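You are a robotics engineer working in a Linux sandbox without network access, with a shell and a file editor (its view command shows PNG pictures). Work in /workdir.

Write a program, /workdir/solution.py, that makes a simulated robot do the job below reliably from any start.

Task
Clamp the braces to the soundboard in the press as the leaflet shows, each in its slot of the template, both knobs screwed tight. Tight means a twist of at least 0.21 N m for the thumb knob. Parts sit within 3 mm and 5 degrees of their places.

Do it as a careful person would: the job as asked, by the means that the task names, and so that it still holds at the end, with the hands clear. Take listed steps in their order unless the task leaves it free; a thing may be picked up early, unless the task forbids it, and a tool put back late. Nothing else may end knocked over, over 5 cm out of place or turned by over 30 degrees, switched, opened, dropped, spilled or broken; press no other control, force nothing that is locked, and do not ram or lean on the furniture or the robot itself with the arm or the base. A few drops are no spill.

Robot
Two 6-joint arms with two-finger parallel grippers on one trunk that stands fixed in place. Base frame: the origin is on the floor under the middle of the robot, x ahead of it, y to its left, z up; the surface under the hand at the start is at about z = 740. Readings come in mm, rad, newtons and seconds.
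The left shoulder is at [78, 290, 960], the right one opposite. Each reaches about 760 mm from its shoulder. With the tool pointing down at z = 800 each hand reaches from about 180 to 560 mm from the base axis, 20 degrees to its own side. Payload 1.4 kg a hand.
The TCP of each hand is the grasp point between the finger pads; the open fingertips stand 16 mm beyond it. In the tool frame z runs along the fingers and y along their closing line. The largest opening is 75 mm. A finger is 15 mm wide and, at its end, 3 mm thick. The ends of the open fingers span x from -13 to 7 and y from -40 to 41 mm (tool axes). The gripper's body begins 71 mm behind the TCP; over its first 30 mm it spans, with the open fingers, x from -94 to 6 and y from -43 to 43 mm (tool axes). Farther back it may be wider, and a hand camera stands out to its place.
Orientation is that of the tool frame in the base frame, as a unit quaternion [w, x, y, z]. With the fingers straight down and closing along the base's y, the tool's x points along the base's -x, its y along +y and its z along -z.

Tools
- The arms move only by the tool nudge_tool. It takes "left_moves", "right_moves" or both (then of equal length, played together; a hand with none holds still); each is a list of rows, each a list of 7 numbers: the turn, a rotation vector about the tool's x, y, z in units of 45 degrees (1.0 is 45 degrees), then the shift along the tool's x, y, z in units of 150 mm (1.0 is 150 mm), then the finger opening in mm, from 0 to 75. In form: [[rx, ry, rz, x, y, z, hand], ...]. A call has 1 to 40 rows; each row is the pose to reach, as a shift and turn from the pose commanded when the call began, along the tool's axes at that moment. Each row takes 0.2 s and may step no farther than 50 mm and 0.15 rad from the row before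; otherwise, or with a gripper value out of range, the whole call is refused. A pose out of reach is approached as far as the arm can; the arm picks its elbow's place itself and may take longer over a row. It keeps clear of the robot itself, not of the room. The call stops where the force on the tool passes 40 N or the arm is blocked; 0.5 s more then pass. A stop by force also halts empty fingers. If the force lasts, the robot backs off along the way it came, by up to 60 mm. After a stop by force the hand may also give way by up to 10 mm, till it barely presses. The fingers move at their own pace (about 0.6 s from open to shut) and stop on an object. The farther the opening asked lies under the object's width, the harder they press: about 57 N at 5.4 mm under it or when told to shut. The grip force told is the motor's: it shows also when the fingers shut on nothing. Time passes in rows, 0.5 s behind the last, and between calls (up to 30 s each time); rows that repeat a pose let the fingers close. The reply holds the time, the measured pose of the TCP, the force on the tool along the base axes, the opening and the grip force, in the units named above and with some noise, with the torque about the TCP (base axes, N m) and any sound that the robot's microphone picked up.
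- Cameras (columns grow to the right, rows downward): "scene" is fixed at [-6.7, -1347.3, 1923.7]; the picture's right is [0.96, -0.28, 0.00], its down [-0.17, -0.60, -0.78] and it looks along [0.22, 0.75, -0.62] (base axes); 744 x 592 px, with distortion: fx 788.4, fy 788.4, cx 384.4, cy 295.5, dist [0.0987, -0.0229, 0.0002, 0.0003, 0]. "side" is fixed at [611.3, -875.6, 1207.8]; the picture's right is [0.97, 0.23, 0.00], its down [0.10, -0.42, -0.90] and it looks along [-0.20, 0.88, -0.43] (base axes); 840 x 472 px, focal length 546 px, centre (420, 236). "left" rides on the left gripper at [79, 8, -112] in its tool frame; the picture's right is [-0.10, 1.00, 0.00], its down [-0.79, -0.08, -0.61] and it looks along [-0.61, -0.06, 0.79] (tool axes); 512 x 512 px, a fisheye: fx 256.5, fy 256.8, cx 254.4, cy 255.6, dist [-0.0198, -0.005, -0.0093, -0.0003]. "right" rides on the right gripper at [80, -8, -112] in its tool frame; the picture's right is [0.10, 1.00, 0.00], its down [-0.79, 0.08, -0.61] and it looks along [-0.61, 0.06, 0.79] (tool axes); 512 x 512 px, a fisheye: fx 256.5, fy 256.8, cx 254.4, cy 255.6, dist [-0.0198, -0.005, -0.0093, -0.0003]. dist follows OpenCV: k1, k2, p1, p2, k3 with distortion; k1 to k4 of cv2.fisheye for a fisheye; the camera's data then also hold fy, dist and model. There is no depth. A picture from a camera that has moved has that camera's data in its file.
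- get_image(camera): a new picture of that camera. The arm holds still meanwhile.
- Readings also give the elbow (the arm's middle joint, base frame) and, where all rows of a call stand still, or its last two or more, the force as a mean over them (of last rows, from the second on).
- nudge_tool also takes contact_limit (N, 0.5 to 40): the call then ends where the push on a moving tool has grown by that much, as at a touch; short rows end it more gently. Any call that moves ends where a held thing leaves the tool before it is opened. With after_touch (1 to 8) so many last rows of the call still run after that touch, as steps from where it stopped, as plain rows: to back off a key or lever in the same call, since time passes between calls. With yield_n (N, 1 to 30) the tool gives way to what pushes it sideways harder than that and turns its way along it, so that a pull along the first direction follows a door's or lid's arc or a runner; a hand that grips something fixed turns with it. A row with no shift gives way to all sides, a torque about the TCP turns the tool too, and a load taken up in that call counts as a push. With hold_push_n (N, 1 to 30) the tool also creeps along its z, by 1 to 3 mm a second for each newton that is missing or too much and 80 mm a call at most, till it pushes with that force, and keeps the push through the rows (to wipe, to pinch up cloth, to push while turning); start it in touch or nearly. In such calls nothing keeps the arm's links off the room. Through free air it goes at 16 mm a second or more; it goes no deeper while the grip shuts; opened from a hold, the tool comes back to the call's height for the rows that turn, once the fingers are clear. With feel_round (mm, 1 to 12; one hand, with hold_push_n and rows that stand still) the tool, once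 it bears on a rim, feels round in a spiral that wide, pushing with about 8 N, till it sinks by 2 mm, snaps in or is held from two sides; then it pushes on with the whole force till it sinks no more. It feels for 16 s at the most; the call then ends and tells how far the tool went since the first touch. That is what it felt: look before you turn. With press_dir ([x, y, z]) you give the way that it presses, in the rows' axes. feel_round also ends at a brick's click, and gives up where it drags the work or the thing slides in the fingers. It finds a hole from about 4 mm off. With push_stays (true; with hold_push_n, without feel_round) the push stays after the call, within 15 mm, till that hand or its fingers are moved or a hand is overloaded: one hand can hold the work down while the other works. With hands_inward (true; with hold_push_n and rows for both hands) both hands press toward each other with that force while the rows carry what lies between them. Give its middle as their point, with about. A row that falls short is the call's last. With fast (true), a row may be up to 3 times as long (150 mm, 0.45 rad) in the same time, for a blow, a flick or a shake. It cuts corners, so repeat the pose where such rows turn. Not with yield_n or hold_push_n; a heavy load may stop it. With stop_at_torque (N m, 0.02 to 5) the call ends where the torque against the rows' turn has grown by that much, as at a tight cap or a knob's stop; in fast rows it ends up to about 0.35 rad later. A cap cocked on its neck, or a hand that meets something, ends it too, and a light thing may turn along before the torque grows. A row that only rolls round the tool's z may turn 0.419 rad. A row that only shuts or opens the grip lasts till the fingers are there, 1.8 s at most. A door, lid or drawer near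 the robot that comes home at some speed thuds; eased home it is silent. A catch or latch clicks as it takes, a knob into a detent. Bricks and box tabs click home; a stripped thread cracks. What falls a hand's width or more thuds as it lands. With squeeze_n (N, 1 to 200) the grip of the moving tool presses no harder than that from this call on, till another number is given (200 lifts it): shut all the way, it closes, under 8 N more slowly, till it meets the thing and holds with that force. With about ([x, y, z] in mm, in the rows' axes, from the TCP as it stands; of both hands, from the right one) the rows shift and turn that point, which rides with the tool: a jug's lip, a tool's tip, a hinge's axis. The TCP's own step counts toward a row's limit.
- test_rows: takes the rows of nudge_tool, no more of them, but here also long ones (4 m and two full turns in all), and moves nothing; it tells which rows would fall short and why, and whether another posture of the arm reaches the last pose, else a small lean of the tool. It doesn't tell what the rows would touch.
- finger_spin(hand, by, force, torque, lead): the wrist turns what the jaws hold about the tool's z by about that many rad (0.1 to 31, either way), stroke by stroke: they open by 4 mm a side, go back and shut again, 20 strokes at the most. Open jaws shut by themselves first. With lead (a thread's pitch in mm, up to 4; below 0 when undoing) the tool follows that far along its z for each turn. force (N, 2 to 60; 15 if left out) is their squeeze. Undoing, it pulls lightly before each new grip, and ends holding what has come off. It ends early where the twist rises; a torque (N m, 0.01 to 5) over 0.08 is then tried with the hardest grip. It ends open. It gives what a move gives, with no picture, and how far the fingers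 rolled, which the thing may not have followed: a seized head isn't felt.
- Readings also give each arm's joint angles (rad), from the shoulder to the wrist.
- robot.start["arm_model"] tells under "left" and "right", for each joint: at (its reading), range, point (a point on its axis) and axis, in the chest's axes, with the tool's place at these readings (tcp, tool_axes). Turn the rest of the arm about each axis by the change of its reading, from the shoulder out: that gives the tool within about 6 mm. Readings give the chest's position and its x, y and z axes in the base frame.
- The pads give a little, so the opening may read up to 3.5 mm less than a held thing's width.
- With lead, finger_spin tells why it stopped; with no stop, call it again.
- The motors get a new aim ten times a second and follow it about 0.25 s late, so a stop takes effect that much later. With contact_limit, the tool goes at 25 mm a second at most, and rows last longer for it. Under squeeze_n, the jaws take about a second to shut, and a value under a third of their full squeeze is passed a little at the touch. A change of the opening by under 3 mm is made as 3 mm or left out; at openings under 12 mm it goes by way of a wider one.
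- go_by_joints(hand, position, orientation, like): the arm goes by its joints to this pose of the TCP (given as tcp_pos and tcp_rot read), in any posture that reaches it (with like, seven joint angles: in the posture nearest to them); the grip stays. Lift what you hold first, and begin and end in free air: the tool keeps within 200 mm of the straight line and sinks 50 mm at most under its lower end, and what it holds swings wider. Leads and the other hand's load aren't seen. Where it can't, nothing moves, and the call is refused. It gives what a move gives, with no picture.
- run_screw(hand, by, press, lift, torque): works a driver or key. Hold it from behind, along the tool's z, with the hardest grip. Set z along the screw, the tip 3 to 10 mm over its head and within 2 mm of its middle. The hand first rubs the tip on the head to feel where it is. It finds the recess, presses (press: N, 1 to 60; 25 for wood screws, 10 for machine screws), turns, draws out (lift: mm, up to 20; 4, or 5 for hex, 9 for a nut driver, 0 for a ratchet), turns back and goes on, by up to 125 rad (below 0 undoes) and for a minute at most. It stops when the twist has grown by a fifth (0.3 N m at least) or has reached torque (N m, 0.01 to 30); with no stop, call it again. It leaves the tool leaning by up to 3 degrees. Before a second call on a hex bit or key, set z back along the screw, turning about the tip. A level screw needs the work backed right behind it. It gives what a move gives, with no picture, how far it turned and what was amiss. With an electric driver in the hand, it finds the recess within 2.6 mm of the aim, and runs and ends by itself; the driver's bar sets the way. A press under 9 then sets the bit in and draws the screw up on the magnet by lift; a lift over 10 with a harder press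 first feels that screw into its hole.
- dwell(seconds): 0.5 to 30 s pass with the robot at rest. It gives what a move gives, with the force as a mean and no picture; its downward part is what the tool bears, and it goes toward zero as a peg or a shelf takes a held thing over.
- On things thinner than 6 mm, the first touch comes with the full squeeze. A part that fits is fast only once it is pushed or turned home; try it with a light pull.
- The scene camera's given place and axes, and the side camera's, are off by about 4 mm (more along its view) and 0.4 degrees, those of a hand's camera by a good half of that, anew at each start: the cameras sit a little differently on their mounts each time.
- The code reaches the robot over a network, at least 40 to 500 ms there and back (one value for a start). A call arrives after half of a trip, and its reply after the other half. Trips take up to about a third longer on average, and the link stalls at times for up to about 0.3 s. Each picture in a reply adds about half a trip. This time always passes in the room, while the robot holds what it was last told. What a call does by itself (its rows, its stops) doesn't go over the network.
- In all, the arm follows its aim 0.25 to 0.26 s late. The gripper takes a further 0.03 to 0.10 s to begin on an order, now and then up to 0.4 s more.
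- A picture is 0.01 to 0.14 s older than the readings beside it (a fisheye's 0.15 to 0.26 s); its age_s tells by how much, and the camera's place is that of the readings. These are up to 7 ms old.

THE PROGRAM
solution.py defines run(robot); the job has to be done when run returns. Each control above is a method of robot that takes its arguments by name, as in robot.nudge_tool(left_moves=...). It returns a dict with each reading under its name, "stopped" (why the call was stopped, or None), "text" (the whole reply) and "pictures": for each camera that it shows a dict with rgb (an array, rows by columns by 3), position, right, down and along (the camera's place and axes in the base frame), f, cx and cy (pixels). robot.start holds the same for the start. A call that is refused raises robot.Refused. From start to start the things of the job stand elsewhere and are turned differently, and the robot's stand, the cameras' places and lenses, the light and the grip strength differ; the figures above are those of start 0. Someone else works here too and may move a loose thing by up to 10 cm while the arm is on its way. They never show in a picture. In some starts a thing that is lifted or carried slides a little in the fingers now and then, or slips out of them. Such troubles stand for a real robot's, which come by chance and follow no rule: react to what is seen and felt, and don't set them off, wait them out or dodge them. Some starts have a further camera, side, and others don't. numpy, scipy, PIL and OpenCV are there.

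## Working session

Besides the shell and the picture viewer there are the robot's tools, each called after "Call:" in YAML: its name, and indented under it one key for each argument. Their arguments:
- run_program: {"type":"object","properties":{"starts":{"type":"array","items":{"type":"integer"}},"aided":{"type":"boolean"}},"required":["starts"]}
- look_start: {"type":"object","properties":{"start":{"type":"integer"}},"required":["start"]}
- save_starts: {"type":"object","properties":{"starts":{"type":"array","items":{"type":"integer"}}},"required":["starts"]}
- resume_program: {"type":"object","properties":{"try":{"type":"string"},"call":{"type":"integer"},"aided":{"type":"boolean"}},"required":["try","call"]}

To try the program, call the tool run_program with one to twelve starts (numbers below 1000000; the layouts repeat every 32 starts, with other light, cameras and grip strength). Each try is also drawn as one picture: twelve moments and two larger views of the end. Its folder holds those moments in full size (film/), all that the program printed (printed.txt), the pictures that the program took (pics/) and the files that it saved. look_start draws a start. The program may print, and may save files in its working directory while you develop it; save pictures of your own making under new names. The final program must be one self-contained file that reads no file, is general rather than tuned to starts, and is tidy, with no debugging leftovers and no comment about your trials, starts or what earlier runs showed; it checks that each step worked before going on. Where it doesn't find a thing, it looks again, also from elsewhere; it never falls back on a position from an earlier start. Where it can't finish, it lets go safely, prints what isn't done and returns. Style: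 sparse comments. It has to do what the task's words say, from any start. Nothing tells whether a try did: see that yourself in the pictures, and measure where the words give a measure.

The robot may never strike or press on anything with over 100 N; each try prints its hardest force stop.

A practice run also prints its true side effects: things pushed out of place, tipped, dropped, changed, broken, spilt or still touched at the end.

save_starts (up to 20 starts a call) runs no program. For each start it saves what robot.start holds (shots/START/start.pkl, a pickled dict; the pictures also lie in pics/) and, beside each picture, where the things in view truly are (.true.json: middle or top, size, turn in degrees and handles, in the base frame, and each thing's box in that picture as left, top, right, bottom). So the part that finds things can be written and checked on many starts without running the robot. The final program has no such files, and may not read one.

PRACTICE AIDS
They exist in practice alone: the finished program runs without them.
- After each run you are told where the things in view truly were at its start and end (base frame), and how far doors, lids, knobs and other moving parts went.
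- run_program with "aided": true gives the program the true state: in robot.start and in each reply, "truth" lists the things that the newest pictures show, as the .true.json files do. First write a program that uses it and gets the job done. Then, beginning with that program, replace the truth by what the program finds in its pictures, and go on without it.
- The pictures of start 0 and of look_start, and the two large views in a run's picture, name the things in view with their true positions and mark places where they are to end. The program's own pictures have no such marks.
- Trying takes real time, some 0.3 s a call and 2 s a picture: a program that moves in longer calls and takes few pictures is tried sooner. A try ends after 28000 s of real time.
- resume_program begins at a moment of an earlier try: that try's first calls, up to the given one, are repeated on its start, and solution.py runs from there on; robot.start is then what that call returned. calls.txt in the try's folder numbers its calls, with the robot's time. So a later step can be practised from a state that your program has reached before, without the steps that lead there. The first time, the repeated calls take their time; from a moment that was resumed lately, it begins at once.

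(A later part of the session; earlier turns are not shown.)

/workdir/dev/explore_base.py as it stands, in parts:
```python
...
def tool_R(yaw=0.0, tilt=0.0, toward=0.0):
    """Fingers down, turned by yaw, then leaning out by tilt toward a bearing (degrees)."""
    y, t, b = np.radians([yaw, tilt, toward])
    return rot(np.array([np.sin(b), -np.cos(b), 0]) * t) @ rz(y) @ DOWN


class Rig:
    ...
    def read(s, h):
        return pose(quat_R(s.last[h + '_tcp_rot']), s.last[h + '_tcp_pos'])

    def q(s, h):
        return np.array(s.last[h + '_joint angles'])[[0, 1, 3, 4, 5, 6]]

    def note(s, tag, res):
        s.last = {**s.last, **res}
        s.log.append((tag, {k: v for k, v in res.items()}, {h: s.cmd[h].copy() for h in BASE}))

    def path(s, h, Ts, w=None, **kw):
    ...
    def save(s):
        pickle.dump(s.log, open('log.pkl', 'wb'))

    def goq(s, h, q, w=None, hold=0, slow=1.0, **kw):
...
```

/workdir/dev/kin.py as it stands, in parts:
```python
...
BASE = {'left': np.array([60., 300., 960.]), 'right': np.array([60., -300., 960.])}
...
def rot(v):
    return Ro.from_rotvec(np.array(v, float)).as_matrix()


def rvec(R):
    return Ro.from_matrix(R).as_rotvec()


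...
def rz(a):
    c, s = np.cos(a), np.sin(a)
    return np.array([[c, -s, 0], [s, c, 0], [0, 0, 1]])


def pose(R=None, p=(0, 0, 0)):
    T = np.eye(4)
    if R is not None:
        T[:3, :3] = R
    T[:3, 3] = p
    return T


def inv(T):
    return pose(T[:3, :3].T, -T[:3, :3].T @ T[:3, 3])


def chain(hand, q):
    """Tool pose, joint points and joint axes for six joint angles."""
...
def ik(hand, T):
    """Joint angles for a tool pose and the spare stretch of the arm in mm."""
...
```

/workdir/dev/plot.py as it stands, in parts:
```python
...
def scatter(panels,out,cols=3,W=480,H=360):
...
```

View /workdir/v1.png

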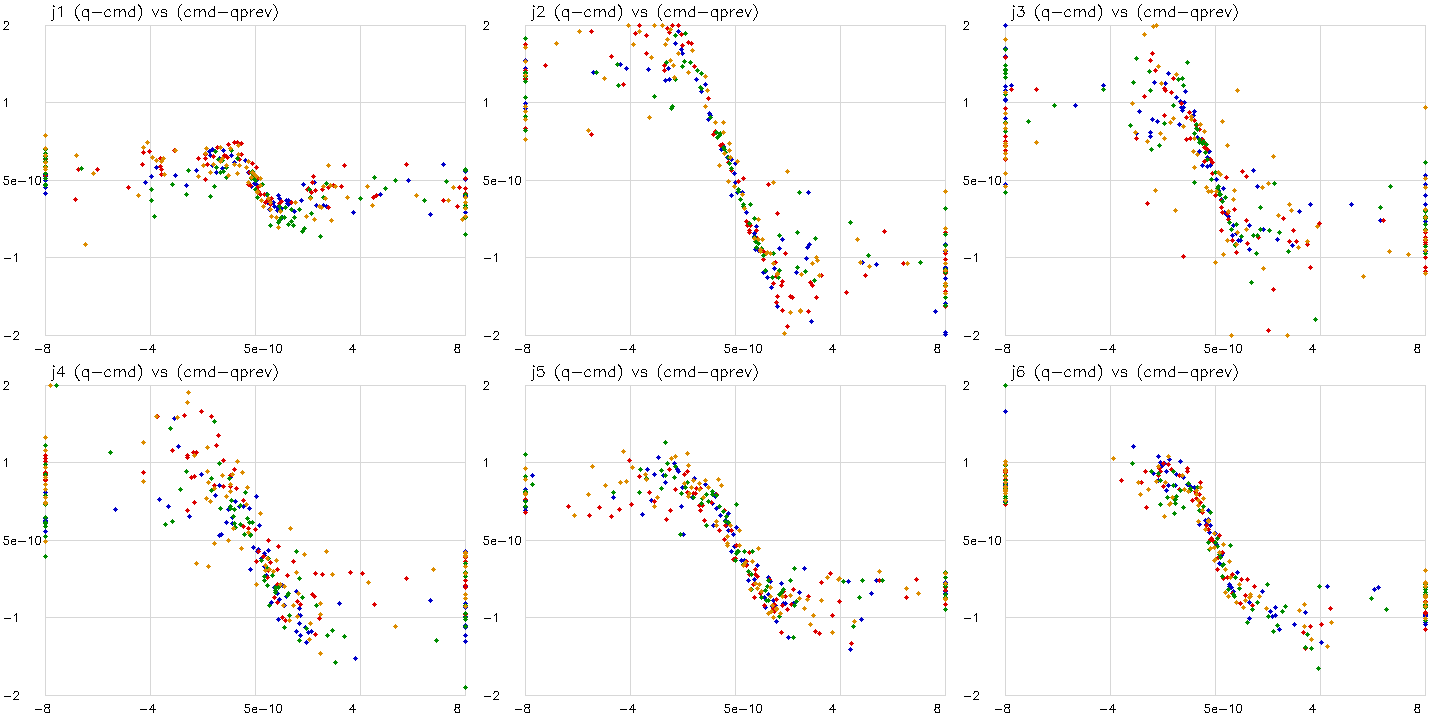

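```bash
cd /workdir; cat > dev/ex3.py <<'E'


def both(g, qs):
    mv = {}
    for h in BASE:
        rows = []
        for q in qs[h]:
            D = inv(g.cmd[h]) @ chain(h, q)[0]
            rows.append([float(v) for v in [*(rvec(D[:3, :3]) / (np.pi / 4)), *(D[:3, 3] / 150), g.w[h]]])
        mv[h + '_moves'] = rows
    res = g.r.nudge_tool(**mv)
    for h in BASE:
        g.cmd[h] = chain(h, qs[h][-1])[0]
    g.note('move', res)


def run(robot):
    g = Rig(robot)
    try:
        q0 = {'left': ik('left', pose(tool_R(0, 20, -10), (520, 200, 860)))[0], 'right': ik('right', pose(tool_R(0, 0, 0), (420, -300, 840)))[0]}
        print(q0)
        for h in BASE:
            g.goq(h, q0[h])
        sg = np.array([1, 1, -1, 1, 1, 1.])
        a = 0
        for d in [0.15] * 30 + [-0.15] * 50:
            a += d
            both(g, {h: [q0[h] + np.radians(a) * sg] for h in BASE})
        g.note('mark', {})
        for n in (1, 2, 4, 8, 16):
            for d in (4, -4, 4, -4):
                both(g, {h: [q0[h] + np.radians(a + d * (k + 1) / n) * sg for k in range(n)] for h in BASE})
                a += d
                g.note('dwell', robot.dwell(seconds=0.5))
        g.note('mark', {})
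        for amp in np.arange(0.4, 3.0, 0.2):
            for s in (1, 1, -1, -1):
                q = {h: g.q(h) for h in BASE}
                both(g, {h: [q[h], q[h] + s * np.radians(amp) * sg, q[h]] for h in BASE})
    finally:
        g.save()
E
cat dev/kin.py dev/explore_base.py dev/ex3.py > solution.py
```

```text
(no output)
```

Call:
run_program:
  starts: [23]

```text
start 23: the program ran to its end; ended at 222 s after 174 calls; force stops 0; side effects: none; picture: runs/005_start23/film.png
truly, at the start (base frame, mm): spruce soundboard middle [380.0, 308.0, 765.0], turned 178.0 degrees; orange template middle [419.0, -212.0, 767.0], turned -179.0 degrees; cross brace middle [504.0, -458.0, 748.0], turned -83.0 degrees; cross brace middle [588.0, -469.0, 748.0], turned 40.0 degrees; tail block middle [350.0, -301.0, 748.0], turned 6.0 degrees; fan brace middle [417.0, -331.0, 752.0], turned 0.0 degrees; fan brace middle [352.0, -459.0, 748.0], turned -107.0 degrees; fan brace middle [575.0, -331.0, 748.0], turned 119.0 degrees; clear caul middle [313.0, 28.0, 757.0], turned -89.0 degrees; thumb knob middle [335.0, 475.0, 748.0], turned 36.0 degrees; thumb knob middle [440.0, 480.0, 748.0], turned 124.0 degrees; press base middle [485.0, 40.0, 774.0], turned -90.0 degrees; soundboard rest middle [365.0, 309.0, 752.0], turned -92.0 degrees; template rest middle [404.0, -212.0, 752.0], turned -89.0 degrees; brace holder middle [404.0, -352.0, 743.0], turned -90.0 degrees
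truly, at the end (base frame, mm): spruce soundboard middle [380.0, 308.0, 765.0], turned 178.0 degrees; orange template middle [419.0, -212.0, 767.0], turned -179.0 degrees; cross brace middle [504.0, -458.0, 748.0], turned -83.0 degrees; cross brace middle [588.0, -469.0, 748.0], turned 40.0 degrees; tail block middle [350.0, -301.0, 748.0], turned 6.0 degrees; fan brace middle [417.0, -331.0, 752.0], turned 0.0 degrees; fan brace middle [352.0, -459.0, 748.0], turned -107.0 degrees; fan brace middle [575.0, -331.0, 748.0], turned 119.0 degrees; clear caul middle [313.0, 28.0, 757.0], turned -89.0 degrees; thumb knob middle [335.0, 475.0, 748.0], turned 36.0 degrees; thumb knob middle [440.0, 480.0, 748.0], turned 124.0 degrees; template rest middle [404.0, -212.0, 752.0], turned -89.0 degrees; press base middle [485.0, 40.0, 774.0], turned -90.0 degrees; brace holder middle [404.0, -352.0, 743.0], turned -90.0 degrees; soundboard rest middle [365.0, 309.0, 752.0], turned -92.0 degrees; leaflet middle [738.0, -17.0, 873.0], turned -101.0 degrees
{'left': array([0.2 , 0.68, 1.4 , 0.72, 1.58, 0.2 ]), 'right': array([ 0.  ,  0.61,  1.59,  0.94,  1.57, -0.  ])}
```

```bash
cd /workdir; python3 - <<'E'
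import sys; sys.path.insert(0,'dev')
from kin import *
from plot import *
import pickle,glob
np.set_printoptions(precision=2,suppress=True,linewidth=150)
L=pickle.load(open(sorted(glob.glob('runs/*'))[-1]+'/log.pkl','rb'))
m=[i for i,l in enumerate(L) if l[0]=='mark']
Q=lambda r,h:np.degrees(np.array(r[h+'_joint angles'])[[0,1,3,4,5,6]])
P=[]
for j in range(6):
    S=[]
    for h in BASE:
        q=np.array([Q(r,h) for t,r,c in L[1:m[0]]]);qc=np.array([np.degrees(ik(h,c[h])[0]) for t,r,c in L[1:m[0]]])
        S.append((qc[:,j]-qc[0,j],q[:,j]-qc[0,j],1))
    P.append((f'j{j+1} q vs cmd',S,(-5,5,-5,5)))
for j in range(6):
    S=[]
    for h in BASE:
        q=np.array([Q(r,h) for t,r,c in L[m[0]+1:m[1]]]);qc=np.array([np.degrees(ik(h,c[h])[0]) for t,r,c in L[m[0]+1:m[1]]])
        S.append((np.arange(len(q)),q[:,j]-qc[:,j],1))
    P.append((f'j{j+1} err vs speed',S,(0,40,-2,2)))
for j in range(6):
    S=[]
    for h in BASE:
        q=np.array([Q(r,h) for t,r,c in [L[m[1]-1]]+L[m[1]+1:]])
        S.append((np.repeat(np.arange(0.4,3.0,.2),4)*np.tile([1,1,-1,-1],13),np.diff(q[:,j])))
    P.append((f'j{j+1} pulse',S,(-3,3,-2,2)))
scatter(P,'v1.png',cols=6,W=330,H=330)
E
```

```text
(no output)
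```

View /workdir/v1.png

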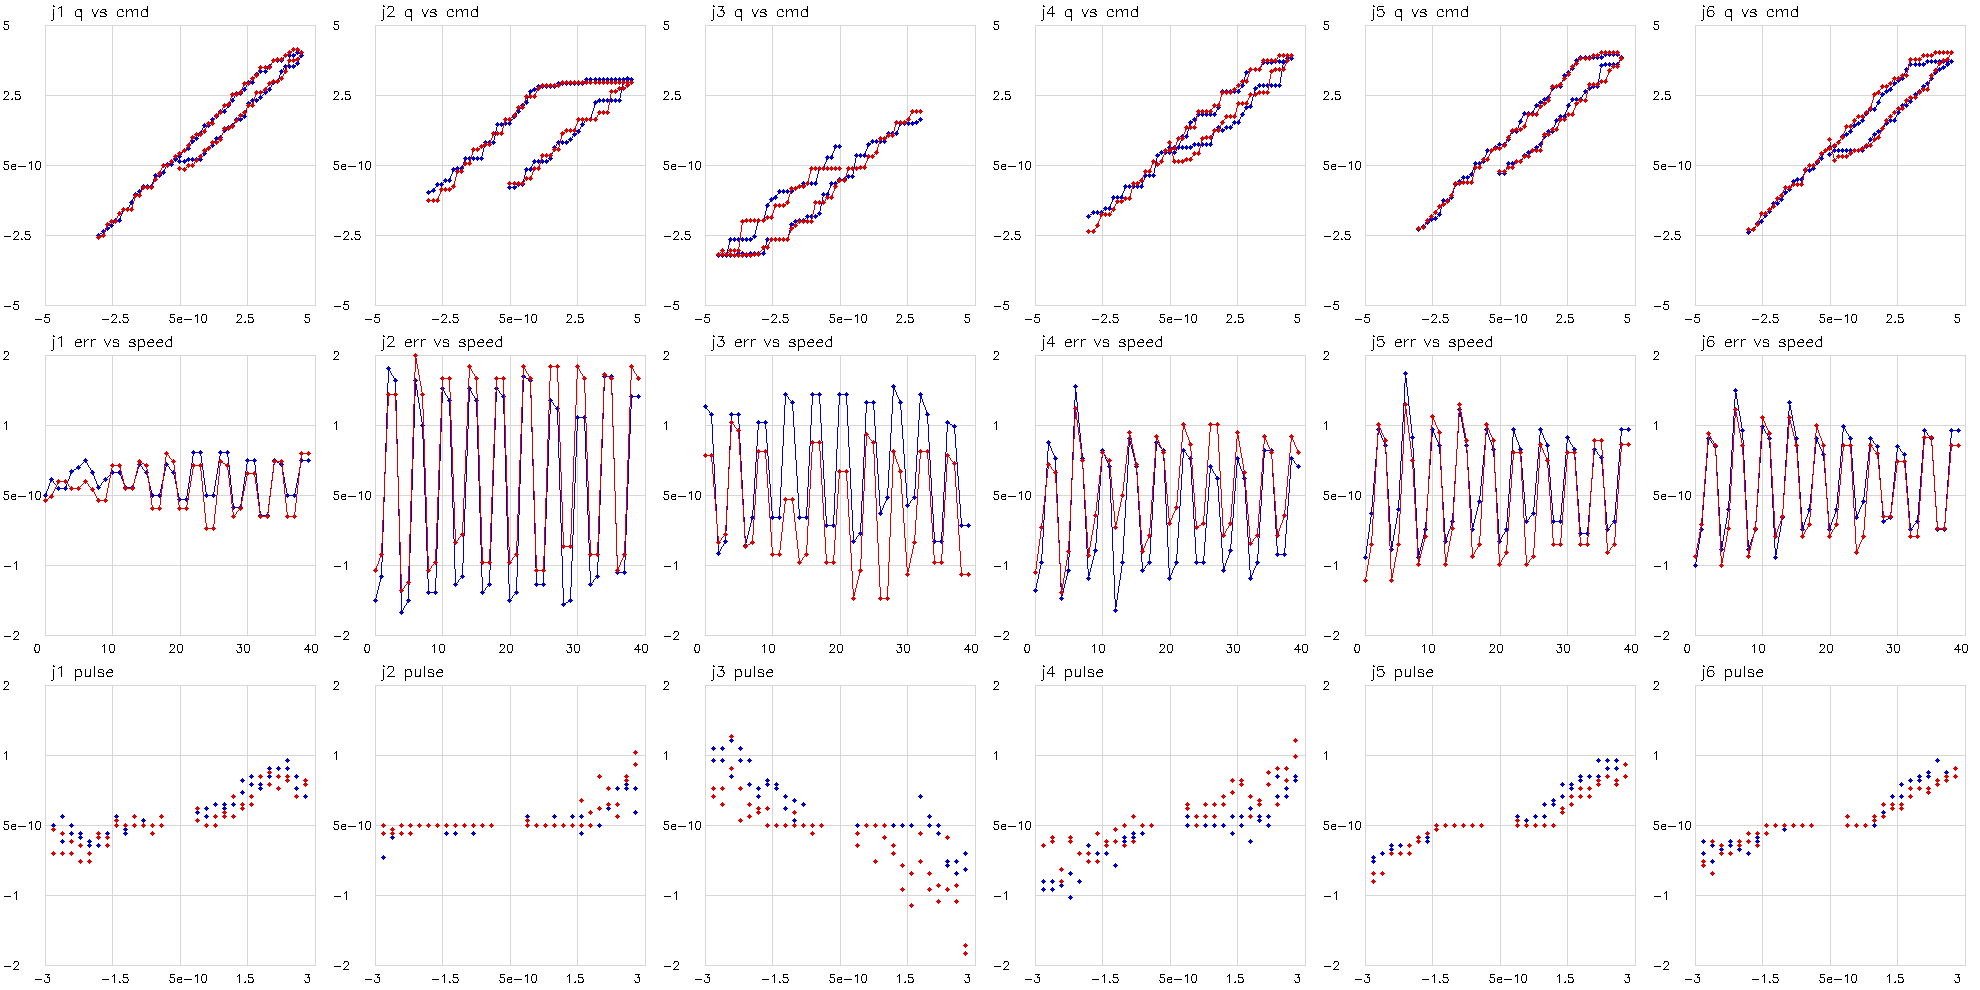

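```bash
cd /workdir; python3 - <<'E'
from PIL import Image, ImageDraw
W=Image.new('RGB',(5*400,4*318))
for i,s in enumerate([1,3,4,5,7,8,9,11,12,13,15,16,18,20,21,24,25,26,29,30]):
    im=Image.open(f'shots/{s}/pics/000_scene.png').resize((400,318),Image.LANCZOS); ImageDraw.Draw(im).text((3,3),str(s),fill=(255,255,0))
    W.paste(im,((i%5)*400,(i//5)*318))
W.save('v1.png')
E
```

```text
(no output)
```

View /workdir/v1.png

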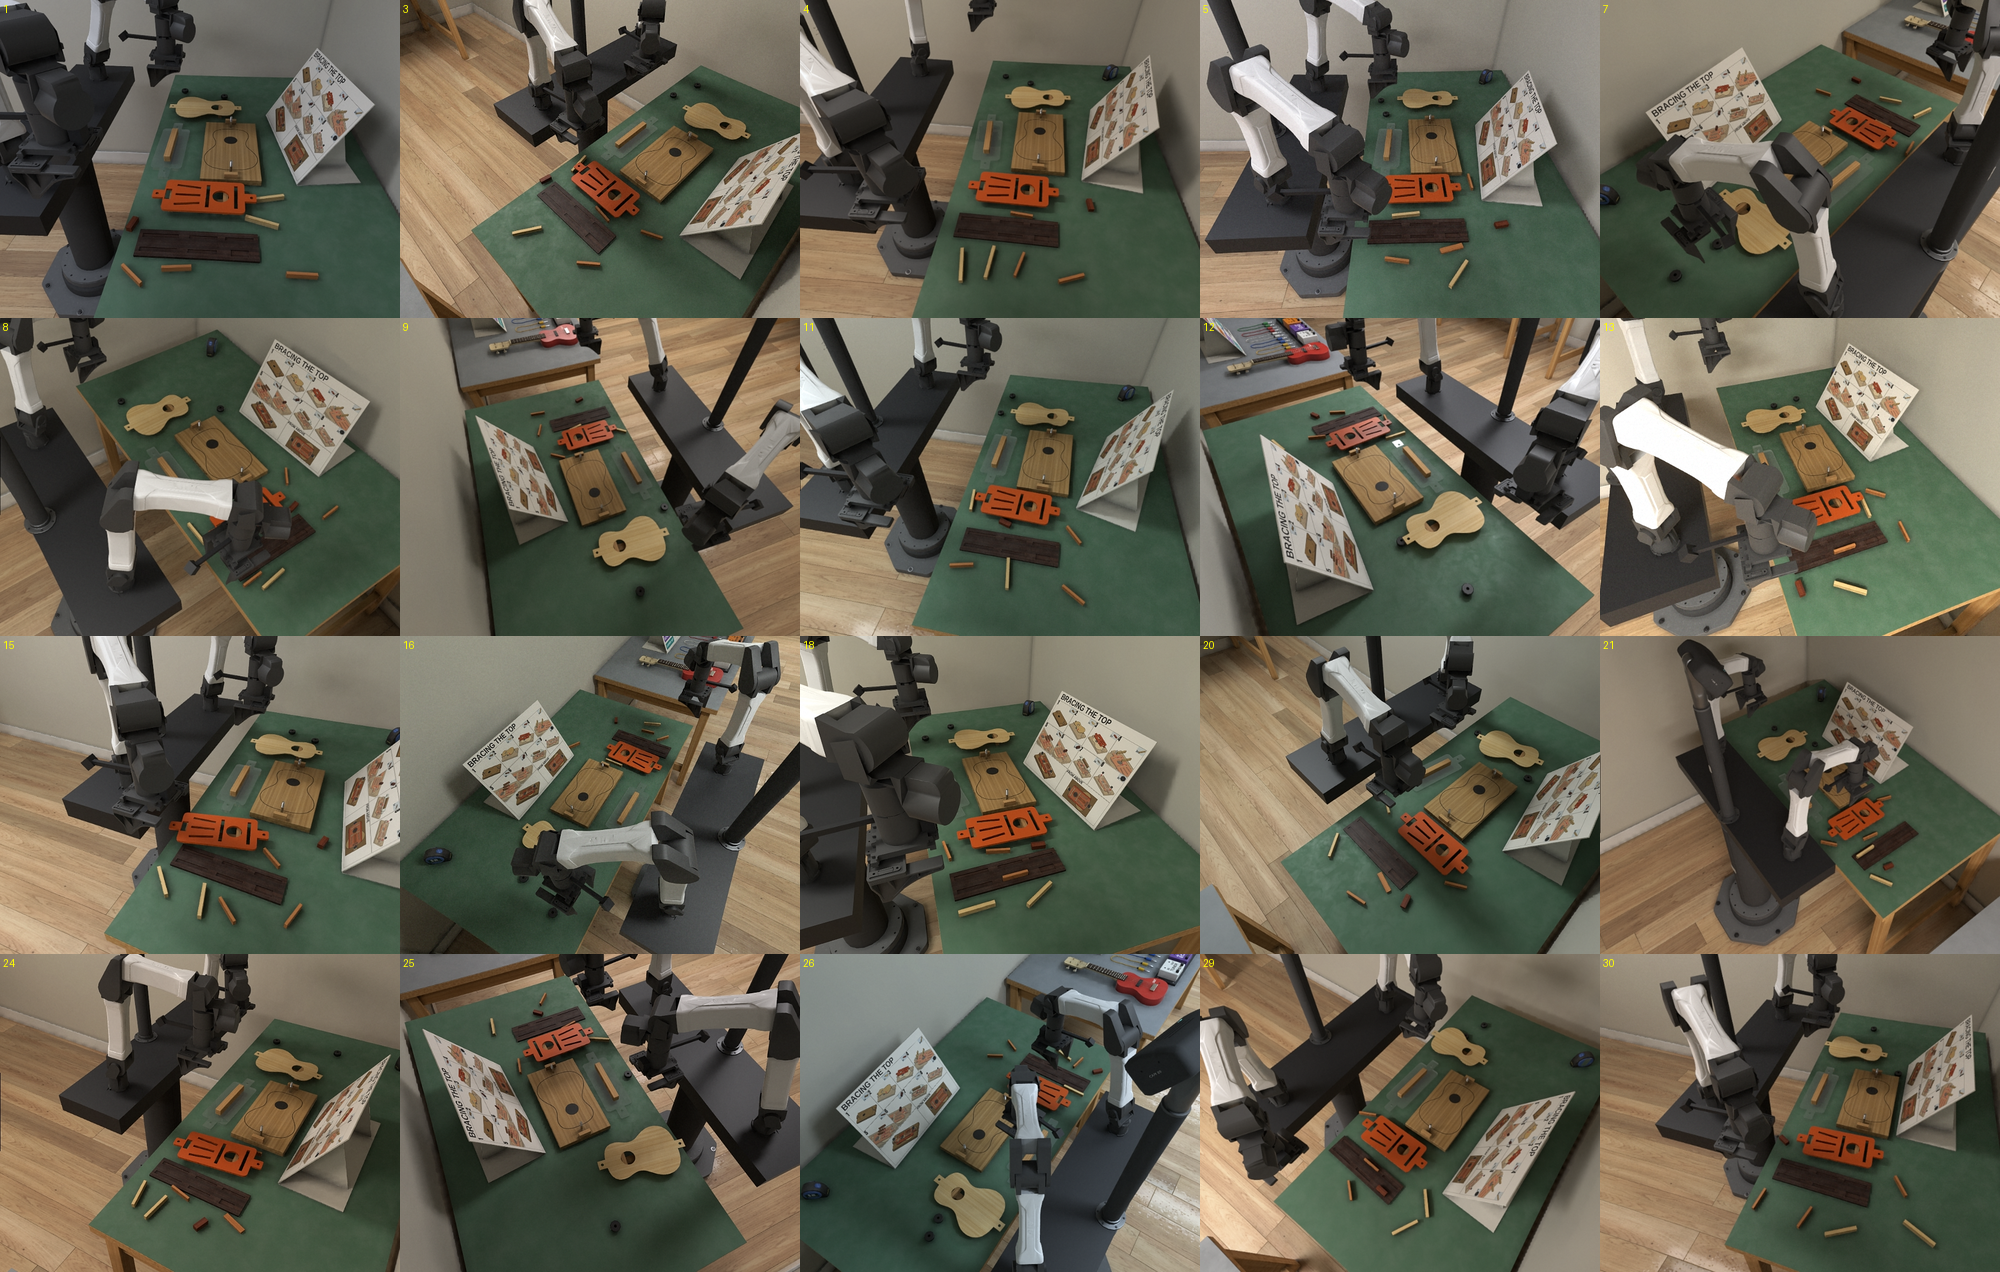

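```bash
cd /workdir; python3 - <<'E'
from PIL import Image, ImageDraw
import pickle,numpy as np
L=pickle.load(open('runs/004_start23/log.pkl','rb'))
P=[(i,t.split(':')[1],r['pictures'][t.split(':')[1]]) for i,(t,r,c) in enumerate(L) if t.startswith('pic')]
print(len(P))
sel=[0,1,7,9,15,20,24,27,31,33,34,35,43,52,58,60,61,63,64,66]
W=Image.new('RGB',(5*400,4*400))
for k,i in enumerate(sel):
    im=Image.fromarray(P[i][2]['rgb']).rotate(180).resize((400,400),Image.LANCZOS); ImageDraw.Draw(im).text((3,3),f'{i} {P[i][1]}',fill=(255,255,0))
    W.paste(im,((k%5)*400,(k//5)*400))
W.save('v1.png')
E
```

```text
70
```

View /workdir/v1.png

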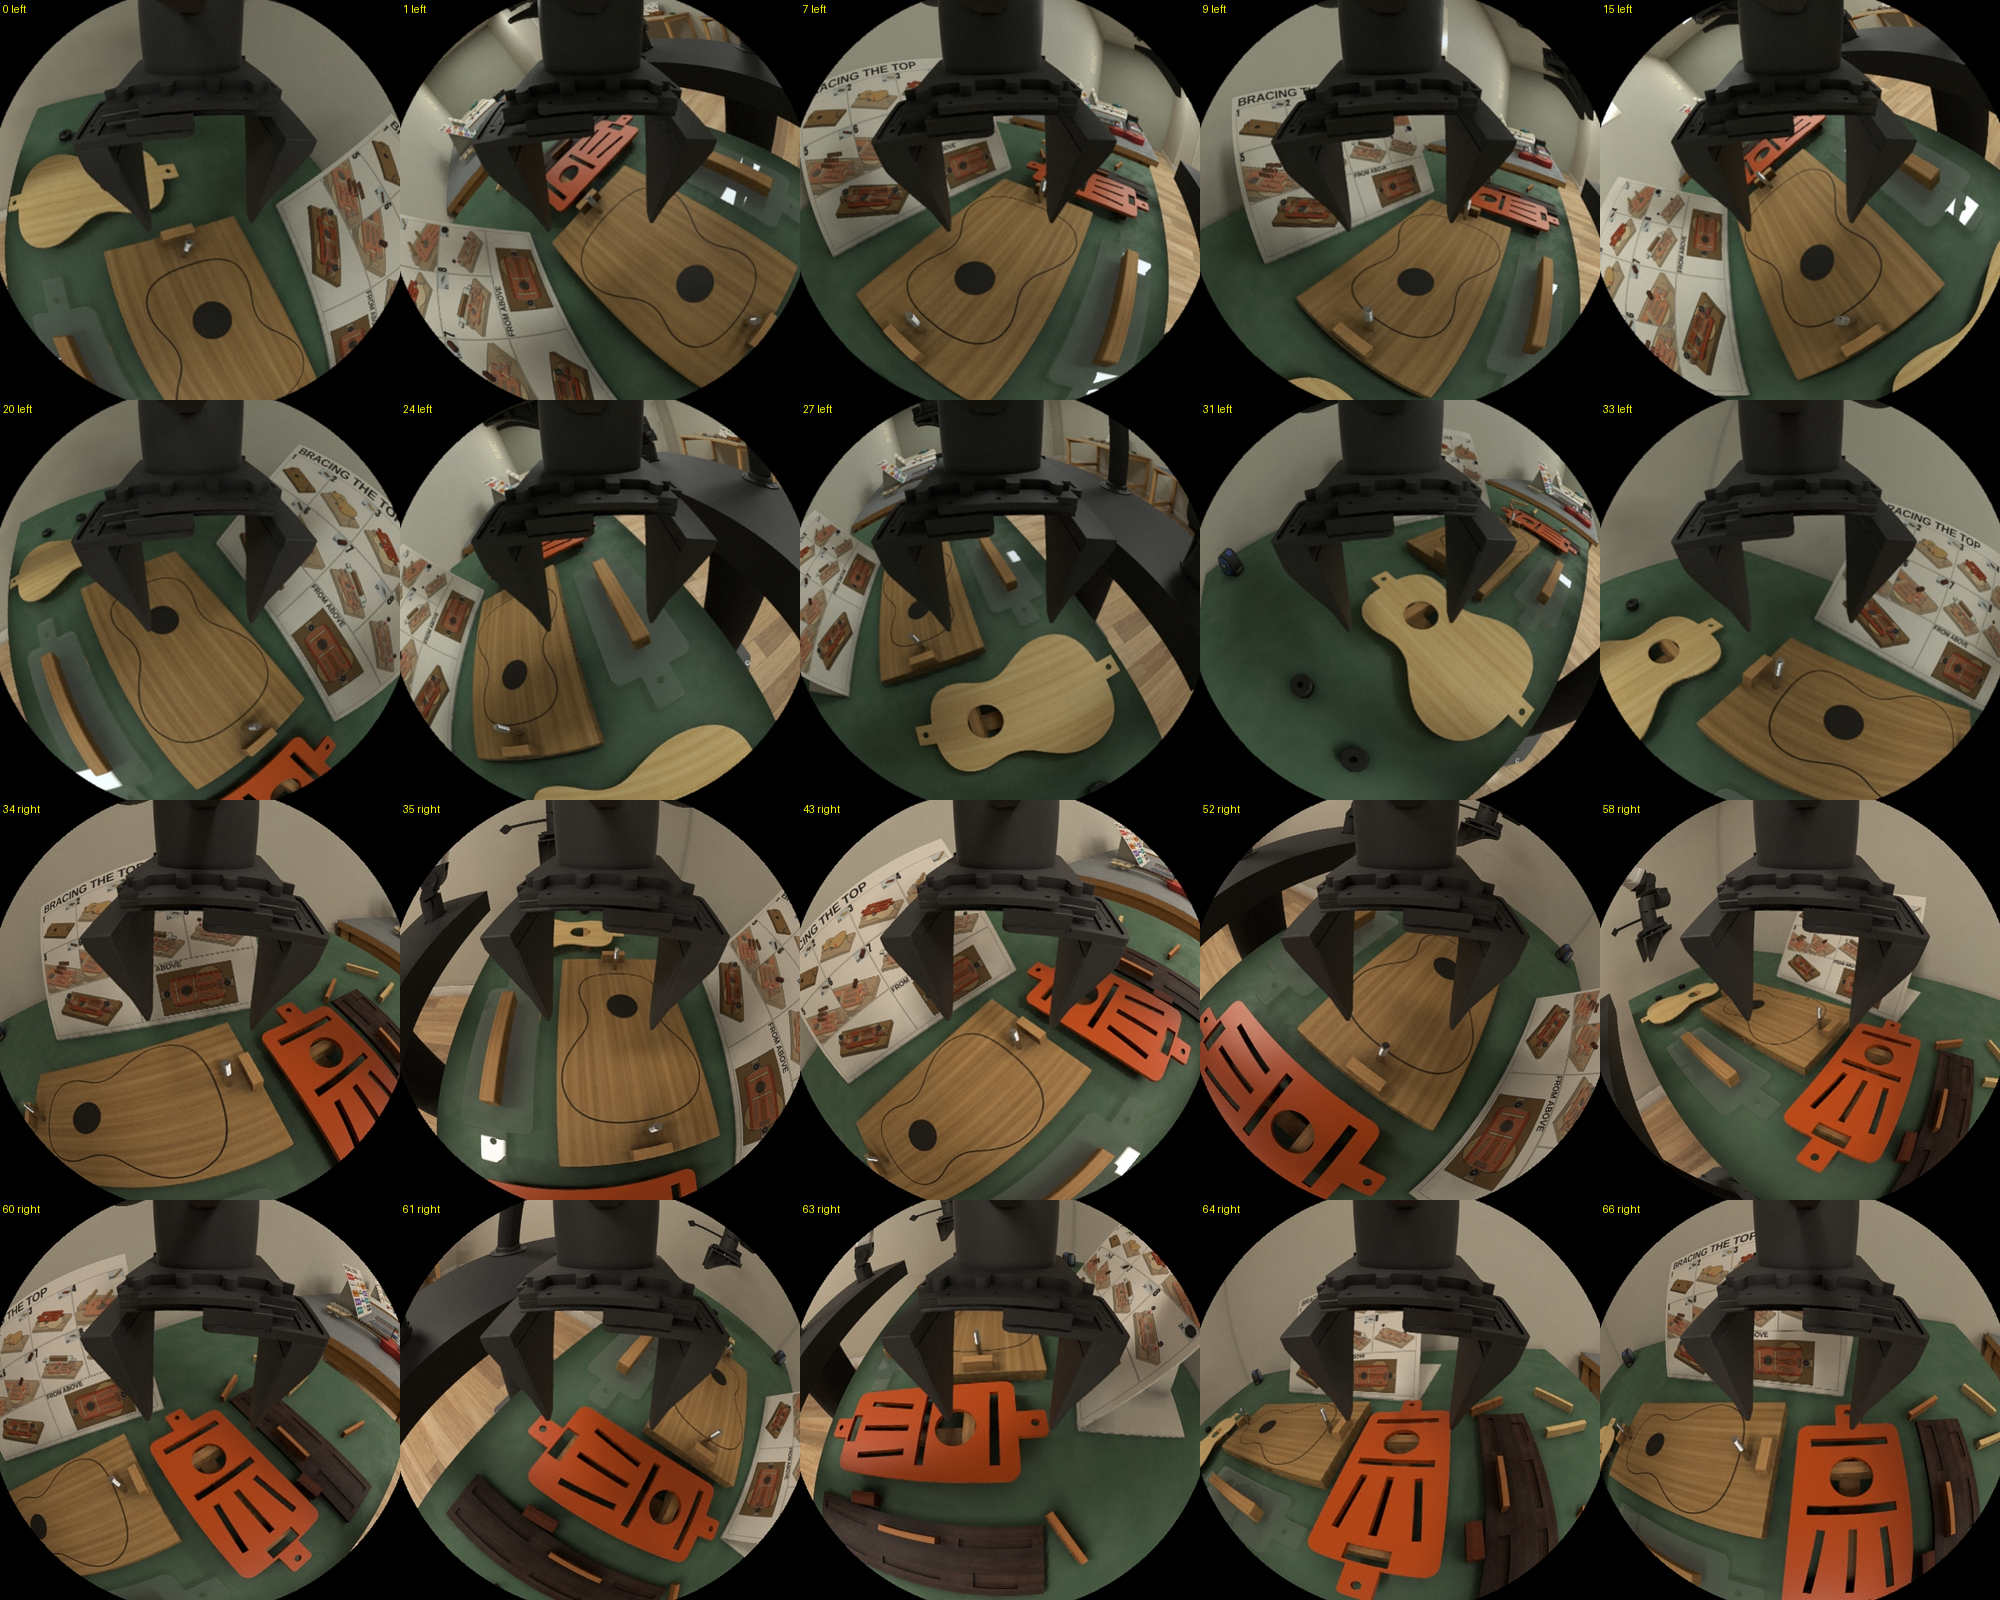

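```bash
cd /workdir; python3 - <<'E'
from PIL import Image, ImageDraw
import pickle,numpy as np
L=pickle.load(open('runs/004_start23/log.pkl','rb'))
P=[(i,t.split(':')[1],r['pictures'][t.split(':')[1]]) for i,(t,r,c) in enumerate(L) if t.startswith('pic')]
W=Image.new('RGB',(1800,1200))
k=512/400
for n,(i,cx,cy,r) in enumerate([(33,175,275,50),(34,235,270,50),(31,125,320,65),(66,250,300,100),(64,175,335,65),(24,250,250,75)]):
    im=Image.fromarray(P[i][2]['rgb']).rotate(180).crop((int((cx-r)*k),int((cy-r)*k),int((cx+r)*k),int((cy+r)*k))).resize((600,600),Image.BICUBIC)
    W.paste(im,((n%3)*600,(n//3)*600))
W.save('v1.png')
E
```

```text
(no output)
```

View /workdir/v1.png

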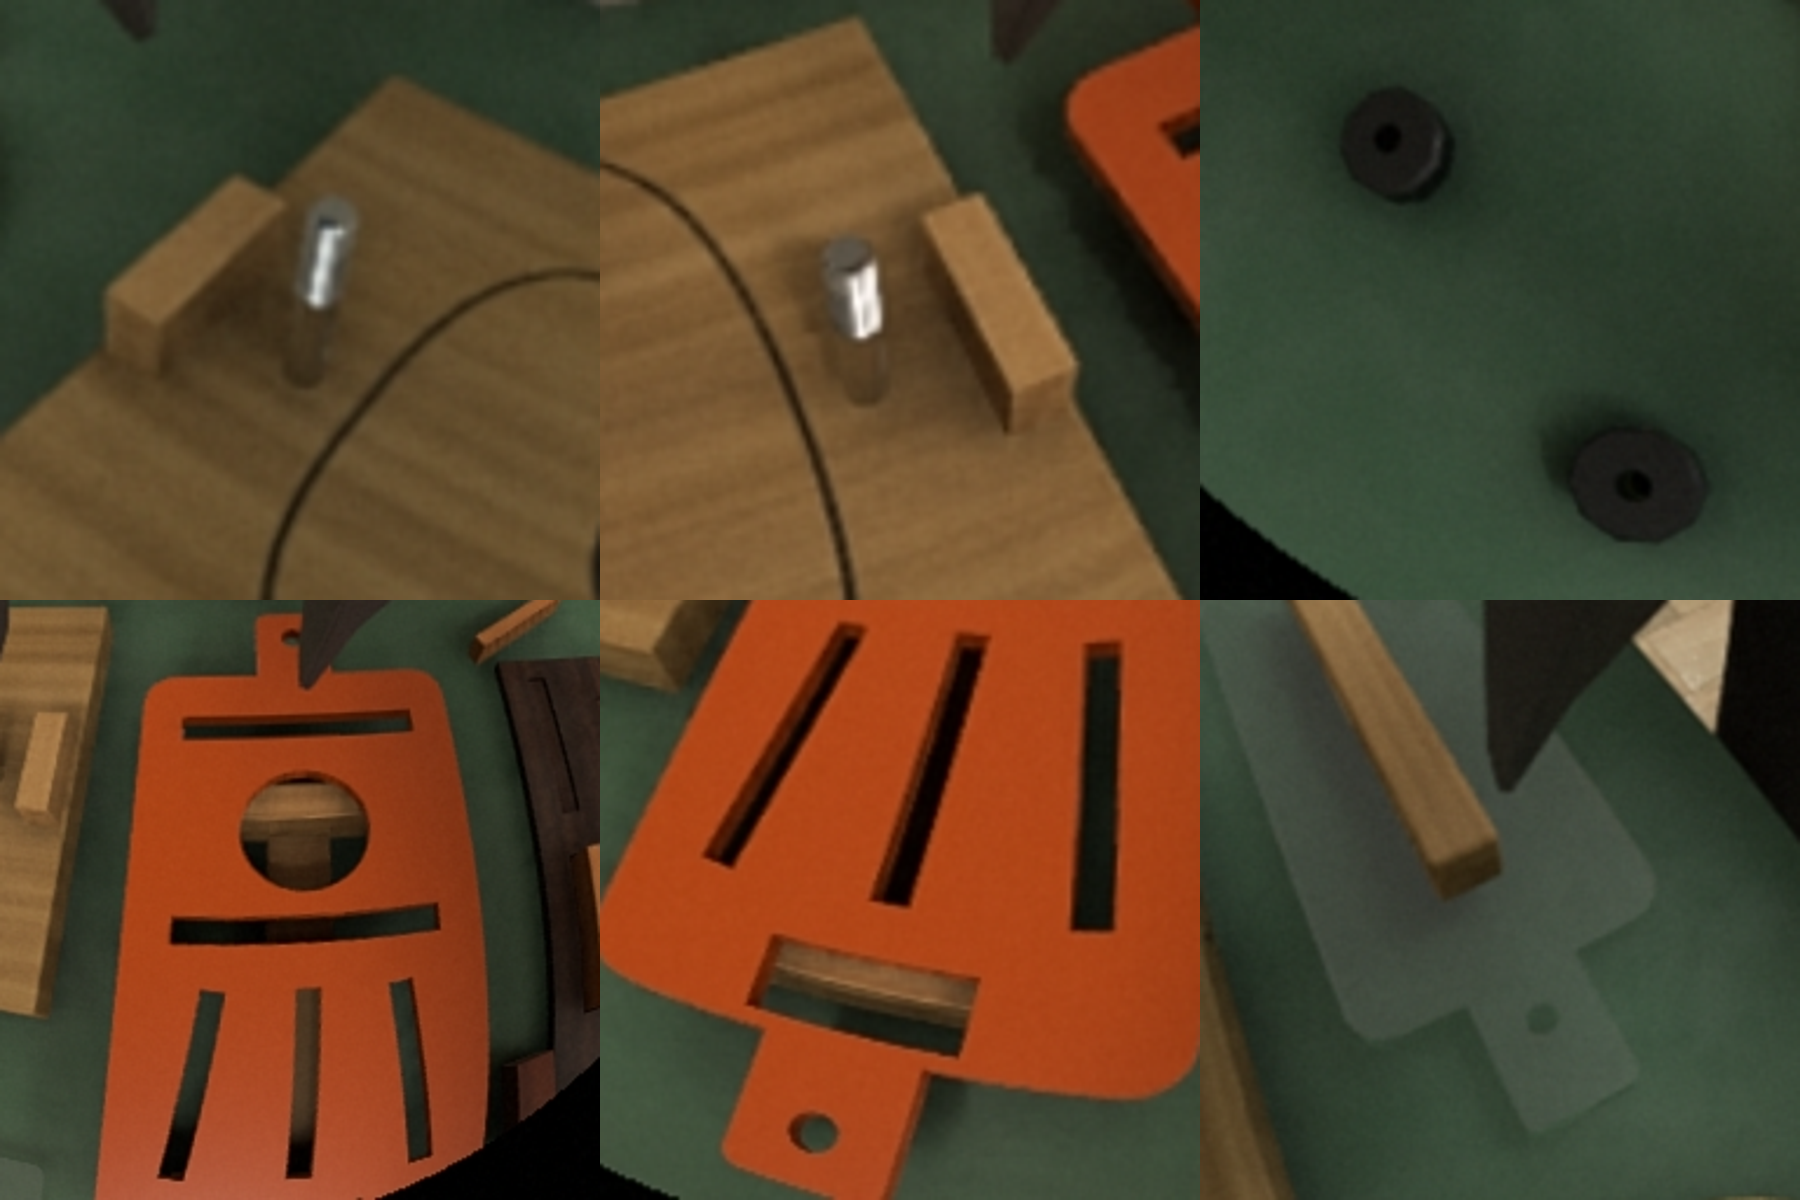

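```bash
cd /workdir; cat > dev/vis.py <<'E'
import cv2


def unit(v):
    v = np.asarray(v, float)
    return v / np.linalg.norm(v, axis=-1, keepdims=True)


def apply(T, P):
    return np.asarray(P, float) @ T[:3, :3].T + T[:3, 3]


def twist(x):
    return pose(rot(x[:3]), x[3:6])


def untwist(T):
    return np.r_[rvec(T[:3, :3]), T[:3, 3]]


class Picture:
    """One camera picture with its lens model."""

    def __init__(self, pic):
        self.img = np.ascontiguousarray(pic['rgb'], np.float32)
        self.f = np.array([pic['f'], pic.get('fy', pic['f'])], float)
        self.c = np.array([pic['cx'], pic['cy']], float)
        self.k = np.array(pic['dist'], float) if pic.get('dist') is not None else np.zeros(5)
        self.fish = pic.get('model') == 'fisheye'
        axes = np.array([pic['right'], pic['down'], pic['along']], float).T
        self.told = pose(Ro.from_matrix(axes).as_matrix(), pic['position'])
        self.T = self.told
        self.free = np.ones(self.img.shape[:2], np.uint8)

    def lens(self, P):
        k = self.k
        r = np.hypot(P[:, 0], P[:, 1]) + 1e-9
        if self.fish:
            t = np.arctan2(r, P[:, 2])
            u = np.minimum(t, 1.3) ** 2
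            s = t * (1 + u * (k[0] + u * (k[1] + u * (k[2] + u * k[3])))) / r
        else:
            z = np.maximum(P[:, 2], 1.0)
            u = np.minimum((r / z) ** 2, 1.5)
            s = (1 + u * (k[0] + u * k[1])) / z
        return P[:, :2] * s[:, None] * self.f + self.c

    def project(self, P):
        return self.lens(apply(inv(self.T), np.reshape(P, (-1, 3))))

    def rays(self, uv):
        d = (np.reshape(uv, (-1, 2)) - self.c) / self.f
        r = np.hypot(d[:, 0], d[:, 1]) + 1e-9
        t, k = r.copy(), self.k
        for _ in range(6):
            u = np.minimum(t, 1.3) ** 2
            t = r / (1 + u * (k[0] + u * (k[1] + (u * (k[2] + u * k[3]) if self.fish else 0))))
        if not self.fish:
            t = np.arctan(t)
        return np.c_[d * (np.sin(t) / r)[:, None], np.cos(t)]

    def on_plane(self, uv, z):
        d = self.rays(uv) @ self.T[:3, :3].T
        return self.T[:3, 3] + d * ((z - self.T[2, 3]) / np.minimum(d[:, 2], -1e-3))[:, None]

    def sample(self, uv, img=None, mode=cv2.INTER_LINEAR):
        uv = np.asarray(uv, np.float32)
        return cv2.remap(self.img if img is None else img, uv[..., 0], uv[..., 1], mode, borderMode=cv2.BORDER_CONSTANT)

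    def ortho(self, T, xs, ys, img=None):
        X, Y = np.meshgrid(xs, ys)
        uv = self.project(apply(T, np.c_[X.ravel(), Y.ravel(), np.zeros(X.size)]))
        return self.sample(uv.reshape(*X.shape, 2), img)


def resample(poly, step, closed=True, gap=0.0):
    """Points along a polyline with their tangents, kept a gap away from its corners."""
    poly = np.asarray(poly, float)
    a, b = (poly, np.roll(poly, -1, 0)) if closed else (poly[:-1], poly[1:])
    seg = np.linalg.norm(b - a, axis=1)
    a, b, seg = a[seg > 1e-6], b[seg > 1e-6], seg[seg > 1e-6]
    tan = (b - a) / seg[:, None]
    ends = np.r_[0, np.cumsum(seg)]
    s = (np.arange(max(1, round(ends[-1] / step))) + .5) * ends[-1] / max(1, round(ends[-1] / step))
    sharp = ends[:-1][(tan * np.roll(tan, 1, 0)).sum(1) < .8]
    if gap and len(sharp):
        s = s[np.abs(s[:, None] - np.r_[sharp, sharp + ends[-1]]).min(1) > gap]
    i = np.searchsorted(ends, s) - 1
    return a[i] + tan[i] * (s - ends[i])[:, None], tan[i]


def find_edges(pic, uv, n, w, line, reach):
    """Offset along n (px) and strength of the best colour step, or dark line, near each pixel."""
    s = np.arange(-reach - 1.5, reach + 1.6, 0.5)
    t = n[:, ::-1] * [1, -1]
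    grid = uv[:, None] + s[None, :, None] * n[:, None]
    prof = sum(pic.sample(grid + k * t[:, None]) for k in (-1.2, 0, 1.2)) / 3
    v = np.einsum('nsc,nc->ns', prof, w)
    v = v[:, :-2] * .25 + v[:, 1:-1] * .5 + v[:, 2:] * .25
    score = np.where(line[:, None], (v[:, :-4] + v[:, 4:]) - 2 * v[:, 2:-2], (v[:, :-4] - v[:, 4:]) * .5 + (v[:, 1:-3] - v[:, 3:-1]) * .5)
    s = s[3:-3]
    ok = pic.sample(grid[:, 3:-3], pic.free, cv2.INTER_NEAREST) > 0
    peak = np.zeros_like(ok)
    peak[:, 1:-1] = (score[:, 1:-1] >= score[:, :-2]) & (score[:, 1:-1] > score[:, 2:]) & ok[:, :-2] & ok[:, 2:]
    rank = np.where(peak, score, 0) * np.exp(-.5 * (s / (reach * .7)) ** 2)
    j = np.clip(rank.argmax(1), 1, len(s) - 2)
    i = np.arange(len(uv))
    a, b, c = score[i, j - 1], score[i, j], score[i, j + 1]
    off = s[j] + .25 * np.clip((a - c) / np.minimum(a - 2 * b + c, -1e-6), -1, 1)
    return off, np.where(peak[i, j], b, 0), ok[:, len(s) // 2]
E
cat > dev/d.py <<'E'
import os,pickle,glob,json
_here=os.path.dirname(os.path.abspath(__file__))
exec(open(_here+'/kin.py').read()); exec(open(_here+'/vis.py').read()); exec(open(_here+'/plot.py').read())
np.set_printoptions(precision=2,suppress=True,linewidth=170)
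def quat_R(q): return Ro.from_quat([q[1],q[2],q[3],q[0]]).as_matrix()
def load(run):
    L=pickle.load(open(f'/workdir/runs/{run}/log.pkl','rb')); out=[]; last=None
    for t,r,c in L:
        if t.startswith('pic'):
            cam=t.split(':')[1]; p=Picture(r['pictures'][cam]); p.cam=cam; p.read=last; p.cmd=c; p.truth=r.get('truth'); out.append(p)
        elif 'left_tcp_pos' in r: last=r
    return out
def grid(ims,cols,out,size=None):
    ims=[np.clip(i,0,255).astype(np.uint8) for i in ims]
    if size: ims=[cv2.resize(i,size,interpolation=cv2.INTER_AREA if size[0]<i.shape[1] else cv2.INTER_CUBIC) for i in ims]
    h,w=ims[0].shape[:2]; rows=(len(ims)+cols-1)//cols
    W=np.zeros((rows*h,cols*w,3),np.uint8)
    for k,i in enumerate(ims): W[(k//cols)*h:(k//cols+1)*h,(k%cols)*w:(k%cols+1)*w]=i
    cv2.imwrite(out,W[...,::-1])
E
cat > t1.py <<'E'
import sys; sys.path.insert(0,'dev')
from d import *
P=load('004_start23')
masks={}
for h in BASE:
    st=np.array([p.img for p in P if p.cam==h])
    m=(np.percentile(st.max(3),90,axis=0)<75).astype(np.uint8)
    masks[h]=1-cv2.dilate(m,np.ones((5,5),np.uint8))
pickle.dump(masks,open('dev/masks75.pkl','wb'))
M=[inv(pose(quat_R(p.read[p.cam+'_tcp_rot']),p.read[p.cam+'_tcp_pos']))@p.told for p in P if p.cam=='left']
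print(np.mean(M,0).round(4)*1000,np.std(M,0)[:3,3])
M=[inv(pose(quat_R(p.read[p.cam+'_tcp_rot']),p.read[p.cam+'_tcp_pos']))@p.told for p in P if p.cam=='right']
print(np.mean(M,0).round(4)*1000)
A=pose(rz(np.pi/2),(485,40,758))
ims=[]
for i in [7,33,35,43]:
    ims.append(P[i].ortho(A,np.arange(-200,200,.5),np.arange(130,-130,-.5)))
    cv2.rectangle(ims[-1],(72,76),(728,444),(255,255,255))
grid(ims,2,'v1.png')
E
python3 t1.py
```

```text
[[    -97.3    -787.4    -608.7   79897.7]
 [    995.3     -77.5     -58.8    7577. ]
 [     -0.8    -611.5     791.2 -112264.8]
 [      0.        0.        0.     1000. ]] [0.53 0.65 0.34]
[[     97.9    -786.5    -609.7   79446.6]
 [    995.2      77.6      59.7   -7873. ]
 [      0.3    -612.6     790.4 -111883.4]
 [      0.        0.        0.     1000. ]]
```

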